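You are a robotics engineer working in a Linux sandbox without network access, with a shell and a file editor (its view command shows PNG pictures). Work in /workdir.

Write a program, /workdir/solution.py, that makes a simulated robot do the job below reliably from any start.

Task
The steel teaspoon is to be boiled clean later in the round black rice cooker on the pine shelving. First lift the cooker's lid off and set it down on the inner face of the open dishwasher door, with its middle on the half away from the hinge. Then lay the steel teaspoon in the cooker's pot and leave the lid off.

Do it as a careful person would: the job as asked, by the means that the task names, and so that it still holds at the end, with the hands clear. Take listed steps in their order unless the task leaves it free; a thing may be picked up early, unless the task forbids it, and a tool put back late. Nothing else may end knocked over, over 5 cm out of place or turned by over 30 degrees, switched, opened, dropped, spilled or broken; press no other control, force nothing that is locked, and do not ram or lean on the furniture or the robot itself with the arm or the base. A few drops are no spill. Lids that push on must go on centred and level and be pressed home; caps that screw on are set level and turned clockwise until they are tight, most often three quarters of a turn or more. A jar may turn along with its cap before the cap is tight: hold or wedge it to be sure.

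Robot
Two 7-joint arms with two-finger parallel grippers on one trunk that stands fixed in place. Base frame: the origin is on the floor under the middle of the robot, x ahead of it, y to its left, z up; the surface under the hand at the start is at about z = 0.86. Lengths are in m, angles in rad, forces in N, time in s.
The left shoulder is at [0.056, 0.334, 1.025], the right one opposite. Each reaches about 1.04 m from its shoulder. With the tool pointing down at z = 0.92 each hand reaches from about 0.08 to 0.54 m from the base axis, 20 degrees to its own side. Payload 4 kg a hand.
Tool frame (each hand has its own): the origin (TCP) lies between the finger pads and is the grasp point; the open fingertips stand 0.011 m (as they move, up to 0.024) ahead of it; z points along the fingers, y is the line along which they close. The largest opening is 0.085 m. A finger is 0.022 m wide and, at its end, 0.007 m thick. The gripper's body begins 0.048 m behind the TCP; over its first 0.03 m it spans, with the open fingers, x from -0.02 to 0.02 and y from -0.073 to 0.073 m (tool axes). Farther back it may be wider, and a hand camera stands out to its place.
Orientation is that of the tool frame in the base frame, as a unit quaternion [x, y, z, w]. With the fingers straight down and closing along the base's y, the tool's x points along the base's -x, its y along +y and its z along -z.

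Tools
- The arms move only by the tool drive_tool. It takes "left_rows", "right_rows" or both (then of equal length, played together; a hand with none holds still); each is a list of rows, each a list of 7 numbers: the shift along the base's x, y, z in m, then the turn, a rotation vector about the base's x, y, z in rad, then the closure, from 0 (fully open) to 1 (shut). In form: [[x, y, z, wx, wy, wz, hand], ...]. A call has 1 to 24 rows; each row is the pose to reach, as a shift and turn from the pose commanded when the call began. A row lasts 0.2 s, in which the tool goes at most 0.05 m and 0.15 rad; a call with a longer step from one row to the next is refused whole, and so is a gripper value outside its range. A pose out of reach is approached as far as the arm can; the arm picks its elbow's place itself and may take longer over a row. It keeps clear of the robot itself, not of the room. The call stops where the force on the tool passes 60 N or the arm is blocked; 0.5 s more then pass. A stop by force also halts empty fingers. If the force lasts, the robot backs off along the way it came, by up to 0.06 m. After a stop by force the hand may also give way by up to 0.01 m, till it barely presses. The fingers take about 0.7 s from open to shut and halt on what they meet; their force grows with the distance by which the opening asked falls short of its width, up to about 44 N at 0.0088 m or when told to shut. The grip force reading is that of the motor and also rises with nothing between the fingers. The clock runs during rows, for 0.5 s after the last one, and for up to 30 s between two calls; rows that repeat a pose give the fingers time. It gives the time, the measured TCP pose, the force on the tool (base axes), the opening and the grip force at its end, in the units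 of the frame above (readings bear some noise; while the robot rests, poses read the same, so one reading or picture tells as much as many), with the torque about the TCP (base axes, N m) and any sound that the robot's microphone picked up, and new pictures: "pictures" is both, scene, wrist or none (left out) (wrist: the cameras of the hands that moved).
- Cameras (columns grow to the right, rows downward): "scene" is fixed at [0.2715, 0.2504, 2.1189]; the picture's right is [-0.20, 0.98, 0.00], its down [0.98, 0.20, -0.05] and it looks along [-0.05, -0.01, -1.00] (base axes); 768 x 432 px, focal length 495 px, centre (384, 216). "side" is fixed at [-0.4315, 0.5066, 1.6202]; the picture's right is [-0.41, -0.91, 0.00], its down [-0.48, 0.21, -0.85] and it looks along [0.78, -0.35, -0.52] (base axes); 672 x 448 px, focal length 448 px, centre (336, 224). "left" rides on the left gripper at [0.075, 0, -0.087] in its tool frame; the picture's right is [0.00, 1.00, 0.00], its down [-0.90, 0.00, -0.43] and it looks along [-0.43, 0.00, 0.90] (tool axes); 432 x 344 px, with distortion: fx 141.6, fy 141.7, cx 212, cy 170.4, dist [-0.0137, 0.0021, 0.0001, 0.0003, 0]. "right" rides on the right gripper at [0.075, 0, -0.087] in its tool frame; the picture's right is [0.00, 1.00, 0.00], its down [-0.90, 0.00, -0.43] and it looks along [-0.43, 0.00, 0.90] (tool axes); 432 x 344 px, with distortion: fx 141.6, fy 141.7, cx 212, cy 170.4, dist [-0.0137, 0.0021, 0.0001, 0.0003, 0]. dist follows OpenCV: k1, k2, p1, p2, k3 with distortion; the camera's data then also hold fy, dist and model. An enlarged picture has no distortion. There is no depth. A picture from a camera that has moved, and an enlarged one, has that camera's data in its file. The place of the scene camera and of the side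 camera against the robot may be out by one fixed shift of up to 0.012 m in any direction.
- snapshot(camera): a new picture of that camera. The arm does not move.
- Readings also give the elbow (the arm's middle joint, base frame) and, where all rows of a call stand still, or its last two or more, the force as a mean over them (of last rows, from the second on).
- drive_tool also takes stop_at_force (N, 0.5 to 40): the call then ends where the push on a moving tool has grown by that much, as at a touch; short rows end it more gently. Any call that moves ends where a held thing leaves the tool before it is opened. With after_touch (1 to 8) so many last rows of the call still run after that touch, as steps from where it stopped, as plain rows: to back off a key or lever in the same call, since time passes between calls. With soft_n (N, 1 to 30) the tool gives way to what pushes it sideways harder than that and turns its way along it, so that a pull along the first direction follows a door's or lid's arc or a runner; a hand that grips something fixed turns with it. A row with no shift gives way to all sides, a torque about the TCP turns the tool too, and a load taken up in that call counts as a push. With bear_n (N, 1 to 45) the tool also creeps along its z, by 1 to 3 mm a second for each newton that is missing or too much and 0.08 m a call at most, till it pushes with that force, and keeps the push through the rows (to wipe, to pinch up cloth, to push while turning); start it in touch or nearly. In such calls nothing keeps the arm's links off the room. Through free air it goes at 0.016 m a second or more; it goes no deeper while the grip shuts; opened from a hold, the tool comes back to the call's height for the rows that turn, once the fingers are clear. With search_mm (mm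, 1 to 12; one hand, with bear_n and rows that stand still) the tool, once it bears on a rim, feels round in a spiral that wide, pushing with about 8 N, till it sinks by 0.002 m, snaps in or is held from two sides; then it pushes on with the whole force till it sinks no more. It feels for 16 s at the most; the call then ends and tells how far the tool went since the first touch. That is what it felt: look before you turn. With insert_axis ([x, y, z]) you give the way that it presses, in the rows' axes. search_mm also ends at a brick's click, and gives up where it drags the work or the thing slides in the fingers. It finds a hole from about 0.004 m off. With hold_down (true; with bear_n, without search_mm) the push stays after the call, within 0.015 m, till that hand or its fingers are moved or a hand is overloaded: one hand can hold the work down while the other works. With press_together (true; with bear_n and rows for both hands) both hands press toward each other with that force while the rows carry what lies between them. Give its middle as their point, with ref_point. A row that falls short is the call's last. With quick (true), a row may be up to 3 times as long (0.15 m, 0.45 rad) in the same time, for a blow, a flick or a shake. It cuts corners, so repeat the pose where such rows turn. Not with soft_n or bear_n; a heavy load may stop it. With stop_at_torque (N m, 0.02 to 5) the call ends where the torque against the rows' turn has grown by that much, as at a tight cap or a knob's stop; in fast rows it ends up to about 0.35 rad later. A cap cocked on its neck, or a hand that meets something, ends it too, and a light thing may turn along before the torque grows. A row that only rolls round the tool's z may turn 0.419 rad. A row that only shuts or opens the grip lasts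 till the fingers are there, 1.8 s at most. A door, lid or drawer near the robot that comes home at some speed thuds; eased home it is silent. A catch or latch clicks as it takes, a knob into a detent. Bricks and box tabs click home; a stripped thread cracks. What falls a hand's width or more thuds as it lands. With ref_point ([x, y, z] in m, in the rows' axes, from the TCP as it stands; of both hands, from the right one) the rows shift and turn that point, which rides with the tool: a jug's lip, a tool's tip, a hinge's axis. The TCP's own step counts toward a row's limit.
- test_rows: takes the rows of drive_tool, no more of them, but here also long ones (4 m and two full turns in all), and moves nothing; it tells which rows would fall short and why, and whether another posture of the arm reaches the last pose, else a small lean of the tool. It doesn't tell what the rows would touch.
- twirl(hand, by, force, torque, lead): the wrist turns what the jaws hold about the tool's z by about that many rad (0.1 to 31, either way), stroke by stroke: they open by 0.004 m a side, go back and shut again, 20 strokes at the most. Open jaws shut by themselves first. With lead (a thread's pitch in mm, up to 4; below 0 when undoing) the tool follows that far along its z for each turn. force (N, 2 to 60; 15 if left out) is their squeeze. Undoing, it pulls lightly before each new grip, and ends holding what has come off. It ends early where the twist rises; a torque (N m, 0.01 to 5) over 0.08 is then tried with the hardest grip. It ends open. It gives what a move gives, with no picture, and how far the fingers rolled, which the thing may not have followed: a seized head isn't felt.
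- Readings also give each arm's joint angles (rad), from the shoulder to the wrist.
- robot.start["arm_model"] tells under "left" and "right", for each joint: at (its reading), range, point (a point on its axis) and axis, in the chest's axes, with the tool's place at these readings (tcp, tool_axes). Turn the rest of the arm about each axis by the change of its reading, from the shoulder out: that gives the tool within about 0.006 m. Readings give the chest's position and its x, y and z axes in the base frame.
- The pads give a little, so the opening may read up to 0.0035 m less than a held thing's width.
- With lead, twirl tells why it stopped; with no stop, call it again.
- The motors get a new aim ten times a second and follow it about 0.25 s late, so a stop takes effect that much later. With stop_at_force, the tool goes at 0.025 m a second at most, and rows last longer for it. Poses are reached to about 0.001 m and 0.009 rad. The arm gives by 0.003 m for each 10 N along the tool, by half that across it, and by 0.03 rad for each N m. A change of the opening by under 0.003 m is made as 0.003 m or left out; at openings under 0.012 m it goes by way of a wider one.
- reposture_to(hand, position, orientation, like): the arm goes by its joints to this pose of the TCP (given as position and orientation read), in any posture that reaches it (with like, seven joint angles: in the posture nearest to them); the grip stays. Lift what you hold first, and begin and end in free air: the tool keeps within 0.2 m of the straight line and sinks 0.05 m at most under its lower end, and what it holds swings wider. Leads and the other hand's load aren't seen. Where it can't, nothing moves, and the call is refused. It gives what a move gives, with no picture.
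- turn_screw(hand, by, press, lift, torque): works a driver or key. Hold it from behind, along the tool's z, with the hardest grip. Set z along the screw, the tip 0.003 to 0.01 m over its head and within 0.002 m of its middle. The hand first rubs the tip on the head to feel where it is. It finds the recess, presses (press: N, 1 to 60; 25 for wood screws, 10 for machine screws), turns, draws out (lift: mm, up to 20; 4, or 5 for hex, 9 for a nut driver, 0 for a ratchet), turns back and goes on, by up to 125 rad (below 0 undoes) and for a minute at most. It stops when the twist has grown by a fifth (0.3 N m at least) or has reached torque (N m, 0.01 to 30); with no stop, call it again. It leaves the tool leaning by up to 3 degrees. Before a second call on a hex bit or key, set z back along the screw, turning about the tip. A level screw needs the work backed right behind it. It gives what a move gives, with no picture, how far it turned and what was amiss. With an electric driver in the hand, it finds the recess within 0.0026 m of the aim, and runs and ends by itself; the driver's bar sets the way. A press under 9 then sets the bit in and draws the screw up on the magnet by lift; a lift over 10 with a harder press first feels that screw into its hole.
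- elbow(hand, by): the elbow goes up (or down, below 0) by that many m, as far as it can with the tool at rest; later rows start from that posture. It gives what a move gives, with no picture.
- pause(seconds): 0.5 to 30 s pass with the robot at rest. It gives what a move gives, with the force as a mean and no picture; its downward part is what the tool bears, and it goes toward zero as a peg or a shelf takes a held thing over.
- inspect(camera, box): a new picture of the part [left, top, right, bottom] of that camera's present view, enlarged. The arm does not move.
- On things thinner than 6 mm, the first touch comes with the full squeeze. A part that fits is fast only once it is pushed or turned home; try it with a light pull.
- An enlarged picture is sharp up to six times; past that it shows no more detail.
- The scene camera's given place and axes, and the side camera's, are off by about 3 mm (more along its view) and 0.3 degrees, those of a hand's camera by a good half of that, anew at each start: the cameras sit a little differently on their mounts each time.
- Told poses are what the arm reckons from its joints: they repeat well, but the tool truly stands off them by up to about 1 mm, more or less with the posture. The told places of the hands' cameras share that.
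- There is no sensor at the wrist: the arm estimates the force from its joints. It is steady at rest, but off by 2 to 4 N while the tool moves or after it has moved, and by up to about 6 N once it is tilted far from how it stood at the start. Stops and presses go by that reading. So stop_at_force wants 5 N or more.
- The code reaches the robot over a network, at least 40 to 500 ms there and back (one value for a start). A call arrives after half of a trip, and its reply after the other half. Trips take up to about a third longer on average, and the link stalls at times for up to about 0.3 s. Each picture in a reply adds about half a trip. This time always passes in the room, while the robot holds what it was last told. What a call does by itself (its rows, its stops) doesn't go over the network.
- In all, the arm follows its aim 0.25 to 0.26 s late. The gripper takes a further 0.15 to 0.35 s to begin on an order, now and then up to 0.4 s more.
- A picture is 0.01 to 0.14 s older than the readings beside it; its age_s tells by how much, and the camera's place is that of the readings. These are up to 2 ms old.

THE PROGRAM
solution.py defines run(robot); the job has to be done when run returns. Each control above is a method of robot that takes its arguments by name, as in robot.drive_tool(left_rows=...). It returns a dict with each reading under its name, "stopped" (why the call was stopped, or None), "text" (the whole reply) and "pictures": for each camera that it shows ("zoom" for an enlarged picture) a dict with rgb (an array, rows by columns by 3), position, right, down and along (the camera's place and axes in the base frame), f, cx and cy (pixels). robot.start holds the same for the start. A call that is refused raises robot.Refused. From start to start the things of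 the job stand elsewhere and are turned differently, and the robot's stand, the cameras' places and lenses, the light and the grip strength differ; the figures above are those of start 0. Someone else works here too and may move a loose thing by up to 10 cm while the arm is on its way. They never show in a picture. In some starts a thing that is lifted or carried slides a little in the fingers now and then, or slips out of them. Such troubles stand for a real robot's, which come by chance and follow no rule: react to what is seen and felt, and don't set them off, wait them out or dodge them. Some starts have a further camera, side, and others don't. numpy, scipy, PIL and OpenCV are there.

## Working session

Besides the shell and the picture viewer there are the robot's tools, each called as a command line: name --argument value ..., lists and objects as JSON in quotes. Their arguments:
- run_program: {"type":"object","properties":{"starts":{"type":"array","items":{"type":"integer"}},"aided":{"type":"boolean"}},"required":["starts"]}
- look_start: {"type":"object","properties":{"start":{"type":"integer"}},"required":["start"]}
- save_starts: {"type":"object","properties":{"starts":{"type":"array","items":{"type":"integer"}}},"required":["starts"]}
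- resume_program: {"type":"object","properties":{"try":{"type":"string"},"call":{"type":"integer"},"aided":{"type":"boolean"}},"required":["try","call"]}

Start 0 reads:
t: 0.0
left_position: [0.2625, 0.3778, 1.248]
left_orientation: [0.001, 1.0, -0.001, 0.001]
left_wrist_force: [0.0, 0.0, 0.0]
left_ft_torque: [0.0, 0.0, 0.0]
left_finger_gap: 0.0851
left_grip_force: 0.0
left_joint angles: [-0.843, -0.213, -0.396, 1.365, -0.089, 1.97, -2.719]
left_elbow: [-0.0049, 0.2662, 1.4361]
right_position: [0.374, -0.3354, 1.1294]
right_orientation: [0.0, 1.0, 0.0, 0.001]
right_wrist_force: [0.0, 0.0, 0.0]
right_ft_torque: [0.0, 0.0, 0.0]
right_finger_gap: 0.0851
right_grip_force: 0.0
right_joint angles: [1.82, -0.483, 1.223, 1.62, 0.456, 1.684, 2.56]
right_elbow: [0.1158, -0.5121, 1.4]
chest position: [0.0002, -0.0, 1.0248]
chest axes: [[1.0, 0.0, 0.0], [0.0, 1.0, 0.0], [0.0, 0.0, 1.0]]
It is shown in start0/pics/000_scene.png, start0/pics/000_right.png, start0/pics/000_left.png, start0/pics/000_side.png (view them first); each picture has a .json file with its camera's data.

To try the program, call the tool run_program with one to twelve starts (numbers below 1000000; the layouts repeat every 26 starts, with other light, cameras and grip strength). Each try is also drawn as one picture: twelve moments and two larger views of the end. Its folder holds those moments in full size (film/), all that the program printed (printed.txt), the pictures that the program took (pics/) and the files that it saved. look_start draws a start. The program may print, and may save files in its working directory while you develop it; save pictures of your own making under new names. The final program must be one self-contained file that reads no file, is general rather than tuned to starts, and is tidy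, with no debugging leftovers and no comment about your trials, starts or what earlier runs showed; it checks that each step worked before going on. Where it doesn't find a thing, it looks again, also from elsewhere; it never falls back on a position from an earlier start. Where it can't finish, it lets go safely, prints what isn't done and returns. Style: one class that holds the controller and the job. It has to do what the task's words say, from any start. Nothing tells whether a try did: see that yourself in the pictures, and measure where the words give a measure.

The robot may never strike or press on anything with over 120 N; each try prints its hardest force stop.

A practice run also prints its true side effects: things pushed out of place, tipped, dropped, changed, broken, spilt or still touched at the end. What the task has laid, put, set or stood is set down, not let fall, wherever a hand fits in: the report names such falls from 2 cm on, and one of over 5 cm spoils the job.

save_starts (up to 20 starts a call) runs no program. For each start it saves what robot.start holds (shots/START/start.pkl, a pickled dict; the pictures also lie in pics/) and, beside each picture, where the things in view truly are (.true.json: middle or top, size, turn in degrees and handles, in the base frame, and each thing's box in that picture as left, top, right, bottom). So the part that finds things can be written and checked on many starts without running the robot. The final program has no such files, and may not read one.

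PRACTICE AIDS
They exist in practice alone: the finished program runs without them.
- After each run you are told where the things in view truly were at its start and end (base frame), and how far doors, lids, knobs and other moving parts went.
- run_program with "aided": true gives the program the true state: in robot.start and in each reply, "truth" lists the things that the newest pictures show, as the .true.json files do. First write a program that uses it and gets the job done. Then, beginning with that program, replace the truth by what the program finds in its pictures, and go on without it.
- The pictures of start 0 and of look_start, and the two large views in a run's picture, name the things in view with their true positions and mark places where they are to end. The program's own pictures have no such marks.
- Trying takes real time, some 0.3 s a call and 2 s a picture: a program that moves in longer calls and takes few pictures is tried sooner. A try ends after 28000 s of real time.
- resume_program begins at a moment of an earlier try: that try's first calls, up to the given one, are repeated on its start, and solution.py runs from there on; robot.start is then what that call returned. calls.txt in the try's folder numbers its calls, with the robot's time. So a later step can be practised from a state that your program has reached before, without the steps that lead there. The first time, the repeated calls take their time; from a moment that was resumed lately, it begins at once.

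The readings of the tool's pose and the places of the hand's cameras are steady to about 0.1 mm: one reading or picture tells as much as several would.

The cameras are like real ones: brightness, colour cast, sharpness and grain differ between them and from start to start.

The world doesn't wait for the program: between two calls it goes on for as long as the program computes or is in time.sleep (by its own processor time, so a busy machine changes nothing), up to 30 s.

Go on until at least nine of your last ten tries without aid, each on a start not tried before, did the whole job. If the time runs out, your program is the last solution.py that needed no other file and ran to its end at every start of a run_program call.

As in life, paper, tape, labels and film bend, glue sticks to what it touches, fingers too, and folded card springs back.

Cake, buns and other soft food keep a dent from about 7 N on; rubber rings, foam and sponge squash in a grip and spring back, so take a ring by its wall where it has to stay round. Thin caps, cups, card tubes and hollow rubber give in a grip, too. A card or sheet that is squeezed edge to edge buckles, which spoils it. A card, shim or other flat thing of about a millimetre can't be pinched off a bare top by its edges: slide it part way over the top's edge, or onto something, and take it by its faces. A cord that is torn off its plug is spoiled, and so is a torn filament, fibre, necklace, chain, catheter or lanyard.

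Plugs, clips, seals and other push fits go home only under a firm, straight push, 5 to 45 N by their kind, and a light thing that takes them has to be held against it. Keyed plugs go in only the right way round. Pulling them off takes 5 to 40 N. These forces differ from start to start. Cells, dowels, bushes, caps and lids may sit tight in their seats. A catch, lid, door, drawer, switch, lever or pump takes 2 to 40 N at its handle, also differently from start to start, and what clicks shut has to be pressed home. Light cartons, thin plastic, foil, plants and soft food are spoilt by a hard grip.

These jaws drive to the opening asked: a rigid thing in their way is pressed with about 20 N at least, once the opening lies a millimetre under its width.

```bash
cd /workdir; ls -laR . | head -60; cat start0/pics/*.json; nproc; free -g
```

```text
.:
total 16
drwxr-xr-x  4 agent agent 4096 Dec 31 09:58 .
drwxr-xr-x 22 root  root  4096 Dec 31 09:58 ..
drwxr-xr-x  2 agent agent 4096 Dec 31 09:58 pics
drwxr-xr-x  3 agent agent 4096 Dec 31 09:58 start0

./pics:
total 8
drwxr-xr-x 2 agent agent 4096 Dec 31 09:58 .
drwxr-xr-x 4 agent agent 4096 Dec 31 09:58 ..

./start0:
total 12
drwxr-xr-x 3 agent agent 4096 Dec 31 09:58 .
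drwxr-xr-x 4 agent agent 4096 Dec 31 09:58 ..
drwxr-xr-x 2 agent agent 4096 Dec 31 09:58 pics

./start0/pics:
total 1464
drwxr-xr-x 2 agent agent   4096 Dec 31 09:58 .
drwxr-xr-x 3 agent agent   4096 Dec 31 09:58 ..
-rw-r--r-- 1 agent agent    273 Jan  1  1970 000_left.json
-rw-r--r-- 1 agent agent 239465 Jan  1  1970 000_left.png
-rw-r--r-- 1 agent agent    268 Jan  1  1970 000_right.json
-rw-r--r-- 1 agent agent 201823 Jan  1  1970 000_right.png
-rw-r--r-- 1 agent agent    197 Jan  1  1970 000_scene.json
-rw-r--r-- 1 agent agent 509481 Jan  1  1970 000_scene.png
-rw-r--r-- 1 agent agent    199 Jan  1  1970 000_side.json
-rw-r--r-- 1 agent agent 515473 Jan  1  1970 000_side.png
{"position": [0.1874, 0.3773, 1.3351], "right": [0.0018, 1.0, -0.0007], "down": [0.902, -0.0014, 0.4317], "along": [0.4317, -0.0014, -0.902], "f": 141.6, "cx": 212.0, "cy": 170.4, "fy": 141.7, "dist": [-0.0137, 0.0021, 0.0001, 0.0003, 0], "model": "radial", "age_s": 0.096}{"position": [0.3, -0.3354, 1.217], "right": [0.0003, 1.0, 0.0005], "down": [0.9019, -0.0005, 0.432], "along": [0.432, 0.0003, -0.9019], "f": 141.6, "cx": 212.0, "cy": 170.4, "fy": 141.7, "dist": [-0.0137, 0.0021, 0.0001, 0.0003, 0], "model": "radial", "age_s": 0.107}{"position": [0.2715, 0.2504, 2.1189], "right": [-0.2023, 0.9793, 0.0], "down": [0.9782, 0.202, -0.0482], "along": [-0.0472, -0.0098, -0.9988], "f": 495.1, "cx": 384.0, "cy": 216.0, "age_s": 0.121}{"position": [-0.4315, 0.5066, 1.6202], "right": [-0.4065, -0.9136, 0.0], "down": [-0.4754, 0.2115, -0.854], "along": [0.7802, -0.3472, -0.5203], "f": 447.5, "cx": 336.0, "cy": 224.0, "age_s": 0.105}2
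               total        used        free      shared  buff/cache   available
Mem:               3           0           3           0           0           3
Swap:              0           0           0
```

View /workdir/start0/pics/000_scene.png

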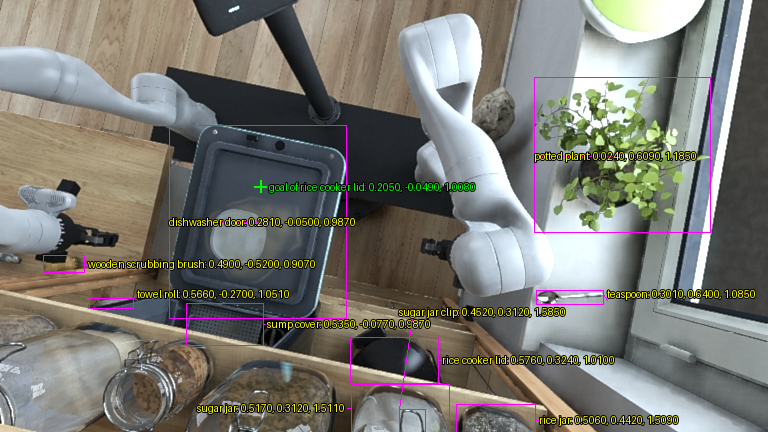

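View /workdir/start0/pics/000_side.png

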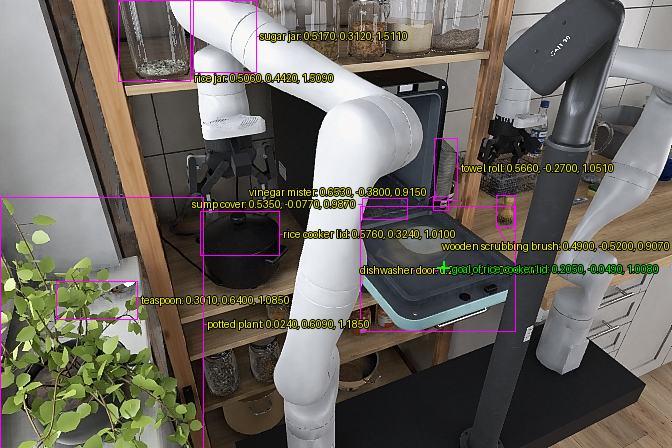

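View /workdir/start0/pics/000_left.png

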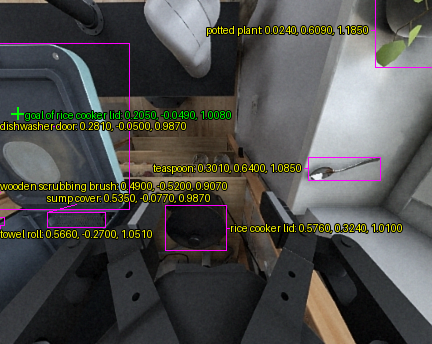

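View /workdir/start0/pics/000_right.png

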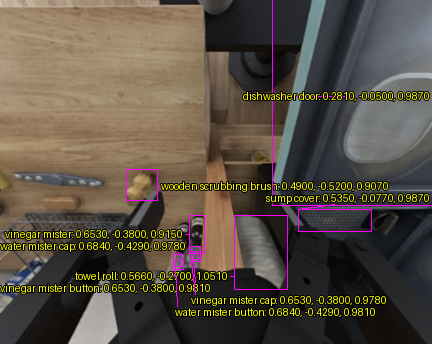

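save_starts --starts '[0,1,2,3,4,5,6,7,8,9,10,11,12,13,14,15,16,17,18,19]'

```text
shots/0: start.pkl, pics/000_scene.true.json, pics/000_right.true.json, pics/000_left.true.json, pics/000_side.true.json
shots/1: start.pkl, pics/000_scene.true.json, pics/000_right.true.json, pics/000_left.true.json, pics/000_side.true.json
shots/2: start.pkl, pics/000_scene.true.json, pics/000_right.true.json, pics/000_left.true.json, pics/000_side.true.json
shots/3: start.pkl, pics/000_scene.true.json, pics/000_right.true.json, pics/000_left.true.json
shots/4: start.pkl, pics/000_scene.true.json, pics/000_right.true.json, pics/000_left.true.json, pics/000_side.true.json
shots/5: start.pkl, pics/000_scene.true.json, pics/000_right.true.json, pics/000_left.true.json, pics/000_side.true.json
shots/6: start.pkl, pics/000_scene.true.json, pics/000_right.true.json, pics/000_left.true.json, pics/000_side.true.json
shots/7: start.pkl, pics/000_scene.true.json, pics/000_right.true.json, pics/000_left.true.json, pics/000_side.true.json
shots/8: start.pkl, pics/000_scene.true.json, pics/000_right.true.json, pics/000_left.true.json, pics/000_side.true.json
shots/9: start.pkl, pics/000_scene.true.json, pics/000_right.true.json, pics/000_left.true.json
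shots/10: start.pkl, pics/000_scene.true.json, pics/000_right.true.json, pics/000_left.true.json, pics/000_side.true.json
shots/11: start.pkl, pics/000_scene.true.json, pics/000_right.true.json, pics/000_left.true.json, pics/000_side.true.json
shots/12: start.pkl, pics/000_scene.true.json, pics/000_right.true.json, pics/000_left.true.json
shots/13: start.pkl, pics/000_scene.true.json, pics/000_right.true.json, pics/000_left.true.json, pics/000_side.true.json
shots/14: start.pkl, pics/000_scene.true.json, pics/000_right.true.json, pics/000_left.true.json, pics/000_side.true.json
shots/15: start.pkl, pics/000_scene.true.json, pics/000_right.true.json, pics/000_left.true.json, pics/000_side.true.json
shots/16: start.pkl, pics/000_scene.true.json, pics/000_right.true.json, pics/000_left.true.json, pics/000_side.true.json
shots/17: start.pkl, pics/000_scene.true.json, pics/000_right.true.json, pics/000_left.true.json, pics/000_side.true.json
shots/18: start.pkl, pics/000_scene.true.json, pics/000_right.true.json, pics/000_left.true.json, pics/000_side.true.json
shots/19: start.pkl, pics/000_scene.true.json, pics/000_right.true.json, pics/000_left.true.json, pics/000_side.true.json
```

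save_starts --starts '[20,21,22,23,24,25]'

```text
shots/20: start.pkl, pics/000_scene.true.json, pics/000_right.true.json, pics/000_left.true.json, pics/000_side.true.json
shots/21: start.pkl, pics/000_scene.true.json, pics/000_right.true.json, pics/000_left.true.json, pics/000_side.true.json
shots/22: start.pkl, pics/000_scene.true.json, pics/000_right.true.json, pics/000_left.true.json, pics/000_side.true.json
shots/23: start.pkl, pics/000_scene.true.json, pics/000_right.true.json, pics/000_left.true.json, pics/000_side.true.json
shots/24: start.pkl, pics/000_scene.true.json, pics/000_right.true.json, pics/000_left.true.json
shots/25: start.pkl, pics/000_scene.true.json, pics/000_right.true.json, pics/000_left.true.json, pics/000_side.true.json
```

```bash
cd /workdir; ls -R shots/0; cat shots/0/pics/000_scene.true.json; echo; cat shots/0/pics/000_side.true.json; echo; python3 -c "
import pickle
d=pickle.load(open('shots/0/start.pkl','rb'))
for k,v in d.items():
    if k=='pictures':
        for c,p in v.items(): print(c,{a:(b if a!='rgb' else b.shape) for a,b in p.items()})
    else: print(k,repr(v))
"; python3 --version; python3 -c "import cv2,scipy,numpy;print(cv2.__version__,scipy.__version__,numpy.__version__)"; pip list 2>/dev/null; which gcc g++
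```

```text
shots/0:
pics
start.pkl

shots/0/pics:
000_left.json
000_left.png
000_left.true.json
000_right.json
000_right.png
000_right.true.json
000_scene.json
000_scene.png
000_scene.true.json
000_side.json
000_side.png
000_side.true.json
{"time_s": 0.0, "things": [{"name": "rice cooker lid", "centre": [0.576, 0.324, 1.01], "size": [0.199, 0.196, 0.063], "yaw": 41.0, "tilt": 0, "foot_top_z": [0.978, 1.041], "handles": [[0.576, 0.324, 1.033]], "box": [350, 337, 438, 383]}, {"name": "open dishwasher door", "top": [0.205, -0.049, 1.008], "size": [0.1, 0.22], "yaw": 0.0}, {"name": "teaspoon", "centre": [0.301, 0.64, 1.085], "size": [0.14, 0.029, 0.014], "yaw": -76.0, "tilt": 0, "foot_top_z": [1.078, 1.092], "handles": [[0.296, 0.659, 1.085]], "box": [536, 290, 603, 304]}, {"name": "towel roll", "centre": [0.566, -0.27, 1.051], "corners": [[0.624, -0.236, 1.063], [0.51, -0.24, 1.072], [0.517, -0.307, 1.084], [0.625, -0.305, 1.084]], "top_z": 1.142, "box": [89, 298, 133, 308]}, {"name": "vinegar mister button", "centre": [0.653, -0.38, 0.981], "handles": [[0.653, -0.38, 0.987]], "moves": "slides", "axis": [0.0, 0.0, -1.0], "now": -0.0, "shut_open": [0.0, 0.004]}, {"name": "vinegar mister cap", "centre": [0.653, -0.38, 0.978], "size": [0.022, 0.022, 0.029], "yaw": -70.0, "tilt": 0, "foot_top_z": [0.964, 0.993]}, {"name": "wooden scrubbing brush", "centre": [0.49, -0.52, 0.907], "size": [0.049, 0.048, 0.094], "yaw": 0.0, "tilt": 0, "foot_top_z": [0.86, 0.954], "box": [43, 255, 84, 272]}, {"name": "dishwasher door", "centre": [0.281, -0.05, 0.987], "handles": [[0.114, -0.044, 0.939]], "moves": "turns", "axis": [0.0, -1.0, 0.0], "pivot": [0.458, -0.049, 0.982], "now": 89.0, "shut_open": [0.0, 89.0], "box": [169, 125, 346, 318]}, {"name": "sump cover", "centre": [0.535, -0.077,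 0.987], "size": [0.075, 0.165, 0.025], "yaw": 0.0, "tilt": 0, "foot_top_z": [0.975, 1.0], "box": [186, 303, 263, 345]}, {"name": "sugar jar", "centre": [0.517, 0.312, 1.511], "size": [0.12, 0.121, 0.195], "yaw": -90.0, "tilt": 0, "foot_top_z": [1.414, 1.609], "box": [351, 384, 449, 432]}, {"name": "rice jar", "centre": [0.506, 0.442, 1.509], "size": [0.1, 0.103, 0.19], "yaw": -90.0, "tilt": 0, "foot_top_z": [1.414, 1.604], "box": [456, 404, 535, 432]}, {"name": "water mister button", "centre": [0.684, -0.429, 0.981], "handles": [[0.684, -0.429, 0.987]], "moves": "slides", "axis": [0.0, 0.0, -1.0], "now": -0.0, "shut_open": [0.0, 0.004]}, {"name": "water mister cap", "centre": [0.684, -0.429, 0.978], "size": [0.022, 0.022, 0.029], "yaw": -70.0, "tilt": 0, "foot_top_z": [0.964, 0.993]}, {"name": "potted plant", "centre": [0.024, 0.609, 1.185], "size": [0.299, 0.197, 0.455], "yaw": 0.0, "tilt": 0, "foot_top_z": [0.957, 1.412], "box": [534, 77, 710, 232]}, {"name": "vinegar mister", "centre": [0.653, -0.38, 0.915], "size": [0.046, 0.046, 0.111], "yaw": -70.0, "tilt": 0, "foot_top_z": [0.86, 0.971]}, {"name": "sugar jar clip", "centre": [0.452, 0.312, 1.585], "handles": [[0.449, 0.312, 1.551]], "moves": "turns", "axis": [0.0, 1.0, 0.0], "pivot": [0.458, 0.312, 1.617], "now": -0.0, "shut_open": [0.0, 80.0], "box": [399, 409, 425, 432]}]}
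{"time_s": 0.0, "things": [{"name": "rice cooker lid", "centre": [0.576, 0.324, 1.01], "size": [0.199, 0.196, 0.063], "yaw": 41.0, "tilt": 0, "foot_top_z": [0.978, 1.041], "handles": [[0.576, 0.324, 1.033]], "box": [200, 211, 279, 255]}, {"name": "open dishwasher door", "top": [0.205, -0.049, 1.008], "size": [0.1, 0.22], "yaw": 0.0}, {"name": "teaspoon", "centre": [0.301, 0.64, 1.085], "size": [0.14, 0.029, 0.014], "yaw": -76.0, "tilt": 0, "foot_top_z": [1.078, 1.092], "handles": [[0.296, 0.659, 1.085]], "box": [56, 281, 137, 319]}, {"name": "towel roll", "centre": [0.566, -0.27, 1.051], "corners": [[0.624, -0.236, 1.063], [0.51, -0.24, 1.072], [0.517, -0.307, 1.084], [0.625, -0.305, 1.084]], "top_z": 1.142, "box": [434, 138, 457, 200]}, {"name": "vinegar mister button", "centre": [0.653, -0.38, 0.981], "handles": [[0.653, -0.38, 0.987]], "moves": "slides", "axis": [0.0, 0.0, -1.0], "now": -0.0, "shut_open": [0.0, 0.004]}, {"name": "vinegar mister cap", "centre": [0.653, -0.38, 0.978], "size": [0.022, 0.022, 0.029], "yaw": -70.0, "tilt": 0, "foot_top_z": [0.964, 0.993]}, {"name": "wooden scrubbing brush", "centre": [0.49, -0.52, 0.907], "size": [0.049, 0.048, 0.094], "yaw": 0.0, "tilt": 0, "foot_top_z": [0.86, 0.954], "box": [496, 195, 514, 226]}, {"name": "dishwasher door", "centre": [0.281, -0.05, 0.987], "handles": [[0.114, -0.044, 0.939]], "moves": "turns", "axis": [0.0, -1.0, 0.0], "pivot": [0.458, -0.049, 0.982], "now": 89.0, "shut_open": [0.0, 89.0], "box": [360, 206, 515, 331]}, {"name": "sump cover", "centre": [0.535, -0.077, 0.987], "size": [0.075, 0.165, 0.025], "yaw": 0.0, "tilt": 0, "foot_top_z": [0.975, 1.0], "box": [362, 198, 407, 219]}, {"name": "sugar jar", "centre": [0.517, 0.312, 1.511], "size": [0.12, 0.121, 0.195], "yaw": -90.0, "tilt": 0, "foot_top_z":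 [1.414, 1.609], "box": [193, 0, 256, 72]}, {"name": "rice jar", "centre": [0.506, 0.442, 1.509], "size": [0.1, 0.103, 0.19], "yaw": -90.0, "tilt": 0, "foot_top_z": [1.414, 1.604], "box": [118, 0, 190, 81]}, {"name": "water mister button", "centre": [0.684, -0.429, 0.981], "handles": [[0.684, -0.429, 0.987]], "moves": "slides", "axis": [0.0, 0.0, -1.0], "now": -0.0, "shut_open": [0.0, 0.004]}, {"name": "water mister cap", "centre": [0.684, -0.429, 0.978], "size": [0.022, 0.022, 0.029], "yaw": -70.0, "tilt": 0, "foot_top_z": [0.964, 0.993]}, {"name": "potted plant", "centre": [0.024, 0.609, 1.185], "size": [0.299, 0.197, 0.455], "yaw": 0.0, "tilt": 0, "foot_top_z": [0.957, 1.412], "box": [0, 197, 203, 448]}, {"name": "vinegar mister", "centre": [0.653, -0.38, 0.915], "size": [0.046, 0.046, 0.111], "yaw": -70.0, "tilt": 0, "foot_top_z": [0.86, 0.971], "box": [433, 196, 448, 210]}, {"name": "sugar jar clip", "centre": [0.452, 0.312, 1.585], "handles": [[0.449, 0.312, 1.551]], "moves": "turns", "axis": [0.0, 1.0, 0.0], "pivot": [0.458, 0.312, 1.617], "now": -0.0, "shut_open": [0.0, 80.0]}]}
stopped None
text 't: 0.0\nleft_position: [0.2625, 0.3778, 1.248]\nleft_orientation: [0.001, 1.0, -0.001, 0.001]\nleft_wrist_force: [0.0, 0.0, 0.0]\nleft_ft_torque: [0.0, 0.0, 0.0]\nleft_finger_gap: 0.0851\nleft_grip_force: 0.0\nleft_joint angles: [-0.843, -0.213, -0.396, 1.365, -0.089, 1.97, -2.719]\nleft_elbow: [-0.0049, 0.2662, 1.4361]\nright_position: [0.374, -0.3354, 1.1294]\nright_orientation: [0.0, 1.0, 0.0, 0.001]\nright_wrist_force: [0.0, 0.0, 0.0]\nright_ft_torque: [0.0, 0.0, 0.0]\nright_finger_gap: 0.0851\nright_grip_force: 0.0\nright_joint angles: [1.82, -0.483, 1.223, 1.62, 0.456, 1.684, 2.56]\nright_elbow: [0.1158, -0.5121, 1.4]\nchest position: [0.0002, -0.0, 1.0248]\nchest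 axes: [[1.0, 0.0, 0.0], [0.0, 1.0, 0.0], [0.0, 0.0, 1.0]]'
t 0.0
left_position [0.2625, 0.3778, 1.248]
left_orientation [0.001, 1.0, -0.001, 0.001]
left_wrist_force [0.0, 0.0, 0.0]
left_ft_torque [0.0, 0.0, 0.0]
left_finger_gap 0.0851
left_grip_force 0.0
left_joint angles [-0.843, -0.213, -0.396, 1.365, -0.089, 1.97, -2.719]
left_elbow [-0.0049, 0.2662, 1.4361]
right_position [0.374, -0.3354, 1.1294]
right_orientation [0.0, 1.0, 0.0, 0.001]
right_wrist_force [0.0, 0.0, 0.0]
right_ft_torque [0.0, 0.0, 0.0]
right_finger_gap 0.0851
right_grip_force 0.0
right_joint angles [1.82, -0.483, 1.223, 1.62, 0.456, 1.684, 2.56]
right_elbow [0.1158, -0.5121, 1.4]
chest position [0.0002, -0.0, 1.0248]
chest axes [[1.0, 0.0, 0.0], [0.0, 1.0, 0.0], [0.0, 0.0, 1.0]]
scene {'position': array([0.2715, 0.2504, 2.1189]), 'right': array([-0.2023,  0.9793,  0.    ]), 'down': array([ 0.9782,  0.202 , -0.0482]), 'along': array([-0.0472, -0.0098, -0.9988]), 'f': 495.1, 'cx': 384.0, 'cy': 216.0, 'age_s': 0.121, 'rgb': (432, 768, 3)}
right {'position': array([ 0.3   , -0.3354,  1.217 ]), 'right': array([3.e-04, 1.e+00, 5.e-04]), 'down': array([ 9.019e-01, -5.000e-04,  4.320e-01]), 'along': array([ 4.320e-01,  3.000e-04, -9.019e-01]), 'f': 141.6, 'cx': 212.0, 'cy': 170.4, 'fy': 141.7, 'dist': array([-0.0137,  0.0021,  0.0001,  0.0003,  0.    ]), 'model': 'radial', 'age_s': 0.107, 'rgb': (344, 432, 3)}
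left {'position': array([0.1874, 0.3773, 1.3351]), 'right': array([ 1.8e-03,  1.0e+00, -7.0e-04]), 'down': array([ 0.902 , -0.0014,  0.4317]), 'along': array([ 0.4317, -0.0014, -0.902 ]), 'f': 141.6, 'cx': 212.0, 'cy': 170.4, 'fy': 141.7, 'dist': array([-0.0137,  0.0021,  0.0001,  0.0003,  0.    ]), 'model': 'radial', 'age_s': 0.096, 'rgb': (344, 432, 3)}
side {'position': array([-0.4315,  0.5066,  1.6202]), 'right': array([-0.4065, -0.9136,  0.    ]), 'down': array([-0.4754,  0.2115, -0.854 ]), 'along': array([ 0.7802, -0.3472, -0.5203]), 'f': 447.5, 'cx': 336.0, 'cy': 224.0, 'age_s': 0.105, 'rgb': (448, 672, 3)}
arm_model {'left': {'at': [-0.84264, -0.21241, -0.39584, 1.36537, -0.08988, 1.97048, -2.71922], 'range': [[-3.05433, 3.05433], [-2.19911, 2.19911], [-3.05433, 3.05433], [0.03491, 2.53073], [-3.05433, 3.05433], [-2.04204, 2.04204], [-3.05433, 3.05433]], 'point': [[0.06, 0.33, -0.1284], [0.056, 0.3336, 0.0], [0.0217, 0.3047, 0.2056], [-0.005, 0.2659, 0.4108], [0.173, 0.3385, 0.4915], [0.2621, 0.3781, 0.5328], [0.2624, 0.3778, 0.3653]], 'axis': [[0.0, 0.0, -1.0], [-0.7464, 0.6655, 0.0], [-0.1403, -0.1574, 0.9775], [-0.4378, 0.8954, 0.0813], [0.8408, 0.3757, 0.3898], [-0.4075, 0.9132, -0.0014], [0.0013, -0.0009, -1.0]], 'slides': [False, False, False, False, False, False, False], 'tcp': [0.2626, 0.3777, 0.2233], 'tool_axes': [[-1.0, 0.0026, -0.0013], [0.0026, 1.0, -0.0009], [0.0013, -0.0009, -1.0]]}, 'right': {'at': [1.82003, -0.48293, 1.22382, 1.62036, 0.45571, 1.68389, 2.55953], 'range': [[-3.05433, 3.05433], [-2.19911, 2.19911], [-3.05433, 3.05433], [0.03491, 2.53073], [-3.05433, 3.05433], [-2.04204, 2.04204], [-3.05433, 3.05433]], 'point': [[0.06, -0.33, -0.1284], [0.0652, -0.3287, 0.0], [0.0955, -0.4218, 0.1863], [0.1162, -0.5119, 0.3754], [0.2859, -0.3936, 0.4019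], [0.3737, -0.3356, 0.414], [0.3738, -0.3355, 0.2465]], 'axis': [[0.0, 0.0, 1.0], [-0.9691, -0.2467, 0.0], [-0.1146, 0.4501, -0.8856], [-0.535, 0.7232, 0.4368], [-0.8304, -0.5455, -0.1139], [-0.549, 0.8358, -0.0005], [-0.0011, -0.0001, 1.0]], 'slides': [False, False, False, False, False, False, False], 'tcp': [0.374, -0.3355, 0.1045], 'tool_axes': [[-1.0, 0.0009, -0.0011], [0.0009, 1.0, 0.0001], [0.0011, 0.0001, -1.0]]}}
Python 3.13.15
4.12.0 1.16.1 2.3.5which: no gcc in (/usr/local/sbin:/usr/local/bin:/usr/sbin:/usr/bin:/sbin:/bin)
which: no g++ in (/usr/local/sbin:/usr/local/bin:/usr/sbin:/usr/bin:/sbin:/bin)
```

```bash
cd /workdir; cat > summ.py <<'E'
import pickle,json,glob,numpy as np,sys
def truth(s):
    T={}
    for f in glob.glob(f'shots/{s}/pics/*.true.json'):
        for t in json.load(open(f))['things']: T.setdefault(t['name'],t)
    return T
if __name__=='__main__':
  for s in range(26):
    d=pickle.load(open(f'shots/{s}/start.pkl','rb')); T=truth(s)
    l=T.get('rice cooker lid',{});g=T.get('open dishwasher door',{});sp=T.get('teaspoon',{});dd=T.get('dishwasher door',{})
    print(s,'lid',l.get('centre'),l.get('yaw'),l.get('size'),'| goal',g.get('top'),g.get('yaw'),'piv',dd.get('pivot'),'| spoon',sp.get('centre'),sp.get('yaw'),sp.get('size'),sp.get('tilt'))
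  for s in range(26):
    d=pickle.load(open(f'shots/{s}/start.pkl','rb')); T=truth(s)
    print(s,d['left_position'],d['right_position'],d['chest position'],d['pictures']['scene']['position'],d['pictures']['scene']['f'],d['pictures']['scene']['along'],d['pictures'].get('side',{}).get('position'),d['pictures']['left']['f'])
  names=set()
  for s in range(26): names|=set(truth(s))
  print(names)
E
python3 summ.py
```

```text
0 lid [0.576, 0.324, 1.01] 41.0 [0.199, 0.196, 0.063] | goal [0.205, -0.049, 1.008] 0.0 piv [0.458, -0.049, 0.982] | spoon [0.301, 0.64, 1.085] -76.0 [0.14, 0.029, 0.014] 0
1 lid [0.603, 0.328, 1.01] -93.0 [0.199, 0.196, 0.063] | goal [0.205, -0.049, 1.008] 0.0 piv [0.458, -0.049, 0.982] | spoon [0.257, 0.677, 1.085] -118.0 [0.14, 0.029, 0.014] 0
2 lid [0.633, 0.395, 1.01] -90.0 [0.199, 0.196, 0.063] | goal [0.205, -0.049, 1.008] 0.0 piv [0.458, -0.049, 0.982] | spoon [0.33, 0.589, 1.085] 169.0 [0.14, 0.029, 0.014] 0
3 lid [0.623, 0.269, 1.01] -1.0 [0.199, 0.196, 0.063] | goal [0.205, -0.049, 1.008] 0.0 piv [0.458, -0.049, 0.982] | spoon [0.306, 0.621, 1.085] 45.0 [0.14, 0.029, 0.014] 0
4 lid [0.596, 0.381, 1.01] -78.0 [0.199, 0.196, 0.063] | goal [0.205, -0.049, 1.008] 0.0 piv [0.458, -0.049, 0.982] | spoon [0.28, 0.705, 1.085] -79.0 [0.14, 0.029, 0.014] 0
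5 lid [0.62, 0.32, 1.01] -83.0 [0.199, 0.196, 0.063] | goal [0.205, -0.049, 1.008] 0.0 piv [0.458, -0.049, 0.982] | spoon [0.248, 0.647, 1.085] -52.0 [0.14, 0.029, 0.014] 0
6 lid [0.628, 0.381, 1.01] -118.0 [0.199, 0.196, 0.063] | goal [0.205, -0.049, 1.008] 0.0 piv [0.458, -0.049, 0.982] | spoon [0.245, 0.706, 1.085] 112.0 [0.14, 0.029, 0.014] 0
7 lid [0.613, 0.452, 1.01] 50.0 [0.199, 0.196, 0.063] | goal [0.205, 0.001, 1.008] 0.0 piv [0.458, 0.001, 0.982] | spoon [0.341, 0.645, 1.085] 150.0 [0.14, 0.029, 0.014] 0
8 lid [0.583, 0.424, 1.01] 0.0 [0.199, 0.196, 0.063] | goal [0.205, -0.049, 1.008] 0.0 piv [0.458, -0.049, 0.982] | spoon [0.293, 0.661, 1.085] -120.0 [0.14, 0.029, 0.014] 0
9 lid [0.563, 0.395, 1.01] -16.0 [0.199, 0.196, 0.063] | goal [0.205, -0.049, 1.008] 0.0 piv [0.458, -0.049, 0.982] | spoon [0.258, 0.681, 1.085] 45.0 [0.14, 0.029, 0.014] 0
10 lid [0.551, 0.352, 1.01] -107.0 [0.199, 0.196, 0.063] | goal [0.205, 0.001, 1.008] 0.0 piv [0.458, 0.001, 0.982] | spoon [0.306, 0.74, 1.085] -51.0 [0.14, 0.029, 0.014] 0
11 lid [0.653, 0.389, 1.01] -7.0 [0.199, 0.196, 0.063] | goal [0.205, -0.049, 1.008] 0.0 piv [0.458, -0.049, 0.982] | spoon [0.25, 0.694, 1.085] 118.0 [0.14, 0.029, 0.014] 0
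12 lid [0.587, 0.31, 1.01] -7.0 [0.199, 0.196, 0.063] | goal [0.205, -0.049, 1.008] 0.0 piv [0.458, -0.049, 0.982] | spoon [0.311, 0.621, 1.085] 141.0 [0.14, 0.029, 0.014] 0
13 lid [0.617, 0.365, 1.01] -35.0 [0.199, 0.196, 0.063] | goal [0.255, 0.001, 1.008] 0.0 piv [0.508, 0.001, 0.982] | spoon [0.39, 0.748, 1.085] 119.0 [0.14, 0.029, 0.014] 0
14 lid [0.621, 0.39, 1.01] 77.0 [0.199, 0.196, 0.063] | goal [0.205, -0.049, 1.008] 0.0 piv [0.458, -0.049, 0.982] | spoon [0.232, 0.61, 1.085] -107.0 [0.14, 0.029, 0.014] 0
15 lid [0.571, 0.312, 1.01] 35.0 [0.199, 0.196, 0.063] | goal [0.205, -0.049, 1.008] 0.0 piv [0.458, -0.049, 0.982] | spoon [0.277, 0.608, 1.084] 102.0 [0.14, 0.029, 0.014] 5
16 lid [0.644, 0.442, 1.01] -69.0 [0.199, 0.196, 0.063] | goal [0.255, 0.001, 1.008] 0.0 piv [0.508, 0.001, 0.982] | spoon [0.319, 0.735, 1.085] 153.0 [0.14, 0.029, 0.014] 0
17 lid [0.631, 0.37, 1.01] -113.0 [0.199, 0.196, 0.063] | goal [0.255, 0.001, 1.008] 0.0 piv [0.508, 0.001, 0.982] | spoon [0.305, 0.716, 1.085] -23.0 [0.14, 0.029, 0.014] 0
18 lid [0.606, 0.429, 1.01] -12.0 [0.199, 0.196, 0.063] | goal [0.205, -0.049, 1.008] 0.0 piv [0.458, -0.049, 0.982] | spoon [0.316, 0.712, 1.085] 131.0 [0.14, 0.029, 0.014] 0
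19 lid [0.653, 0.337, 1.01] 39.0 [0.199, 0.196, 0.063] | goal [0.255, 0.001, 1.008] 0.0 piv [0.508, 0.001, 0.982] | spoon [0.341, 0.65, 1.085] 42.0 [0.14, 0.029, 0.014] 18
20 lid [0.606, 0.441, 1.01] 27.0 [0.199, 0.196, 0.063] | goal [0.205, 0.001, 1.008] 0.0 piv None | spoon [0.273, 0.744, 1.085] 129.0 [0.14, 0.029, 0.014] 0
21 lid [0.559, 0.422, 1.01] -8.0 [0.199, 0.196, 0.063] | goal [0.205, -0.049, 1.008] 0.0 piv [0.458, -0.049, 0.982] | spoon [0.335, 0.702, 1.085] 146.0 [0.14, 0.029, 0.014] 0
22 lid [0.613, 0.414, 1.01] -2.0 [0.199, 0.196, 0.063] | goal [0.205, -0.049, 1.008] 0.0 piv [0.458, -0.049, 0.982] | spoon [0.26, 0.697, 1.085] 104.0 [0.14, 0.029, 0.014] 0
23 lid [0.629, 0.413, 1.01] 134.0 [0.199, 0.196, 0.063] | goal [0.205, 0.001, 1.008] 0.0 piv None | spoon [0.346, 0.742, 1.085] 111.0 [0.14, 0.029, 0.014] 0
24 lid [0.835, 0.421, 1.01] -91.0 [0.199, 0.196, 0.063] | goal [0.355, 0.001, 1.008] 0.0 piv [0.608, 0.001, 0.982] | spoon [0.412, 0.658, 1.085] 112.0 [0.14, 0.029, 0.014] 13
25 lid [0.584, 0.367, 1.01] 37.0 [0.199, 0.196, 0.063] | goal [0.205, 0.001, 1.008] 0.0 piv None | spoon [0.255, 0.744, 1.085] -84.0 [0.14, 0.029, 0.014] 0
0 [0.2625, 0.3778, 1.248] [0.374, -0.3354, 1.1294] [0.0002, -0.0, 1.0248] [0.2715 0.2504 2.1189] 495.1 [-0.0472 -0.0098 -0.9988] [-0.4315  0.5066  1.6202] 141.6
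1 [0.2708, 0.3719, 1.2481] [0.3739, -0.336, 1.1288] [0.0, 0.0001, 1.0248] [0.1071 0.195  2.1042] 361.4 [ 0.0586  0.0497 -0.997 ] [-0.5217  0.5233  2.1048] 141.6
2 [0.2563, 0.3821, 1.2483] [0.3738, -0.3351, 1.1291] [-0.0002, 0.0002, 1.0247] [-0.43    0.3954  1.615 ] 502.2 [ 0.8181 -0.2646 -0.5106] [-1.1823  0.4744  1.7841] 141.6
3 [0.3128, 0.3364, 1.2483] [0.3738, -0.3345, 1.1296] [-0.0, -0.0, 1.0249] [-0.5684  0.3563  1.318 ] 521.7 [ 0.9666 -0.2213 -0.1296] None 141.6
4 [0.312, 0.3375, 1.2477] [0.3735, -0.3354, 1.1291] [0.0, -0.0001, 1.0247] [0.1398 0.0343 2.1109] 288.0 [ 0.0753  0.1719 -0.9822] [-0.6677  0.2849  2.0245] 141.6
5 [0.2732, 0.3701, 1.2483] [0.3741, -0.3356, 1.1293] [-0.0001, 0.0002, 1.0247] [-0.0122  0.0956  2.0476] 460.1 [ 0.2356  0.0877 -0.9679] [-0.4186  0.4371  1.6775] 141.6
6 [0.2617, 0.3783, 1.2695] [0.3735, -0.3351, 1.1291] [0.0003, 0.0, 1.0248] [0.0026 0.2708 2.0927] 506.5 [ 0.2877  0.0159 -0.9576] [-0.436   0.5208  1.6689] 141.6
7 [0.259, 0.38, 1.2482] [0.3734, -0.3354, 1.1293] [-0.0001, 0.0001, 1.0249] [0.048  0.1406 2.0938] 558.1 [ 0.2652  0.073  -0.9614] [-0.4683  0.3833  1.6339] 141.6
8 [0.3105, 0.339, 1.248] [0.3734, -0.3353, 1.1294] [-0.0001, -0.0001, 1.0248] [0.0994 0.1658 2.0957] 359.7 [ 0.0836  0.0673 -0.9942] [-0.3543  0.584   2.2076] 141.6
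9 [0.3084, 0.3405, 1.2485] [0.3738, -0.3353, 1.1299] [0.0001, -0.0001, 1.0249] [0.1801 0.1472 2.1264] 319.2 [ 0.0687  0.0695 -0.9952] None 141.6
10 [0.299, 0.3495, 1.2481] [0.3734, -0.3354, 1.1295] [-0.0001, 0.0, 1.0249] [0.1989 0.1366 2.1466] 295.7 [ 0.0466  0.1626 -0.9856] [-0.3369  0.6825  1.7458] 141.6
11 [0.2258, 0.3009, 1.2482] [0.3734, -0.3356, 1.1289] [-0.0, 0.0001, 1.0248] [0.0432 0.1848 2.1033] 466.5 [ 0.1833  0.1471 -0.972 ] [-0.5293  0.4945  2.1191] 141.6
12 [0.3152, 0.3345, 1.248] [0.3732, -0.3352, 1.1292] [-0.0001, -0.0002, 1.0248] [0.0814 0.2259 2.0744] 593.5 [ 0.1751  0.0739 -0.9818] None 141.6
13 [0.2499, 0.3856, 1.2483] [0.3741, -0.3353, 1.1293] [-0.0, 0.0002, 1.0247] [0.2454 0.3668 2.1481] 475.4 [ 0.0445 -0.0534 -0.9976] [-0.4499  0.3356  1.6912] 141.6
14 [0.2698, 0.3725, 1.2479] [0.3739, -0.3347, 1.1293] [0.0001, -0.0001, 1.025] [0.1033 0.2711 2.0817] 593.5 [ 0.2     0.0212 -0.9796] [-0.3162  0.5843  1.7012] 141.6
15 [0.2971, 0.3511, 1.248] [0.3745, -0.3351, 1.1295] [0.0, -0.0001, 1.0247] [0.1993 0.3189 2.0875] 593.5 [ 0.061  -0.0129 -0.9981] [-0.2692  0.632   1.7163] 141.6
16 [0.3164, 0.3332, 1.2484] [0.3736, -0.3355, 1.1291] [0.0001, -0.0001, 1.0246] [0.0573 0.1803 2.1095] 360.2 [ 0.1554  0.1321 -0.979 ] [-0.3251  0.6091  1.7399] 141.6
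17 [0.3086, 0.3407, 1.2481] [0.3741, -0.3352, 1.1294] [-0.0001, -0.0001, 1.0248] [0.1094 0.2459 2.0993] 431.3 [ 0.1116  0.0558 -0.9922] [-0.5444  0.2871  1.4213] 141.6
18 [0.2874, 0.3588, 1.2488] [0.3738, -0.3357, 1.129] [-0.0, -0.0002, 1.0248] [0.1199 0.0232 2.1077] 289.5 [ 0.0335  0.2395 -0.9703] [-0.3622  0.4932  1.7864] 141.6
19 [0.2944, 0.3532, 1.248] [0.373, -0.336, 1.1297] [-0.0001, -0.0002, 1.0249] [0.173  0.2442 2.0952] 341.7 [ 0.0472  0.045  -0.9979] [-0.4957  0.5198  2.0515] 141.6
20 [0.3744, 0.3945, 1.248] [0.3736, -0.3353, 1.1292] [-0.0002, 0.0001, 1.0246] [0.0932 0.0101 2.1114] 300.2 [ 0.0596  0.2781 -0.9587] [-0.1652  0.5571  1.9593] 141.6
21 [0.2716, 0.3708, 1.2481] [0.3737, -0.3355, 1.1294] [-0.0, -0.0001, 1.0248] [0.021  0.1244 2.0906] 424.3 [ 0.2101  0.0901 -0.9735] [-0.3095  0.5471  1.8229] 141.6
22 [0.2687, 0.3733, 1.248] [0.3739, -0.3357, 1.1293] [-0.0, -0.0, 1.0248] [0.0748 0.1483 2.1104] 300.7 [ 0.0819  0.1278 -0.9884] [-0.4126  0.4678  1.733 ] 141.6
23 [0.3114, 0.3384, 1.2482] [0.3736, -0.3358, 1.129] [0.0001, 0.0001, 1.0248] [-0.4977  0.5867  2.127 ] 593.5 [ 0.6195 -0.2375 -0.7482] [-0.6071  0.3006  1.3202] 141.6
24 [0.3171, 0.333, 1.2483] [0.3741, -0.3356, 1.129] [0.0, -0.0, 1.0247] [0.0257 0.5265 1.9387] 540.7 [ 0.3844 -0.2664 -0.8839] None 141.6
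25 [0.2887, 0.3579, 1.2482] [0.3729, -0.3346, 1.1289] [0.0, 0.0001, 1.025] [0.245  0.1595 2.1648] 536.0 [-0.1173  0.1416 -0.983 ] [-0.4661  0.3742  1.7255] 141.6
{'rice jar clip', 'sugar jar clip', 'open dishwasher door', 'water mister button', 'lid', 'soap mister cap', 'sump cover', 'vinegar mister button', 'soap mister button', 'lentils jar', 'tub light button', 'potted plant', 'vinegar mister cap', 'wooden scrubbing brush', 'teaspoon', 'sugar jar', 'rice jar', 'towel roll', 'rice cooker heat dial', 'dishwasher door', 'rice cooker lid', 'water mister', 'water tank', 'water mister cap', 'vinegar mister'}
```

```bash
cd /workdir; mkdir -p v; cat > mont.py <<'E'
import pickle,numpy as np,cv2,sys
def mont(ims,cols,path,scale=1):
    h=max(i.shape[0] for i in ims);w=max(i.shape[1] for i in ims)
    rows=(len(ims)+cols-1)//cols
    M=np.zeros((rows*h,cols*w,3),np.uint8)
    for k,i in enumerate(ims): M[k//cols*h:k//cols*h+i.shape[0],k%cols*w:k%cols*w+i.shape[1]]=i
    if scale!=1: M=cv2.resize(M,None,fx=scale,fy=scale,interpolation=cv2.INTER_AREA if scale<1 else cv2.INTER_CUBIC)
    cv2.imwrite(path,M[...,::-1])
if __name__=='__main__':
  for cam in ['scene','side','left']:
    ims=[]
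    for s in range(26):
        d=pickle.load(open(f'shots/{s}/start.pkl','rb'))
        if cam in d['pictures']:
            i=d['pictures'][cam]['rgb'].copy(); cv2.putText(i,str(s),(10,30),0,1,(255,0,0),2); ims.append(i)
    for k in range(0,len(ims),9):
        mont(ims[k:k+9],3,f'v/{cam}{k//9}.png',0.85 if cam!='left' else 1)
E
python3 mont.py
```

```text
(no output)
```

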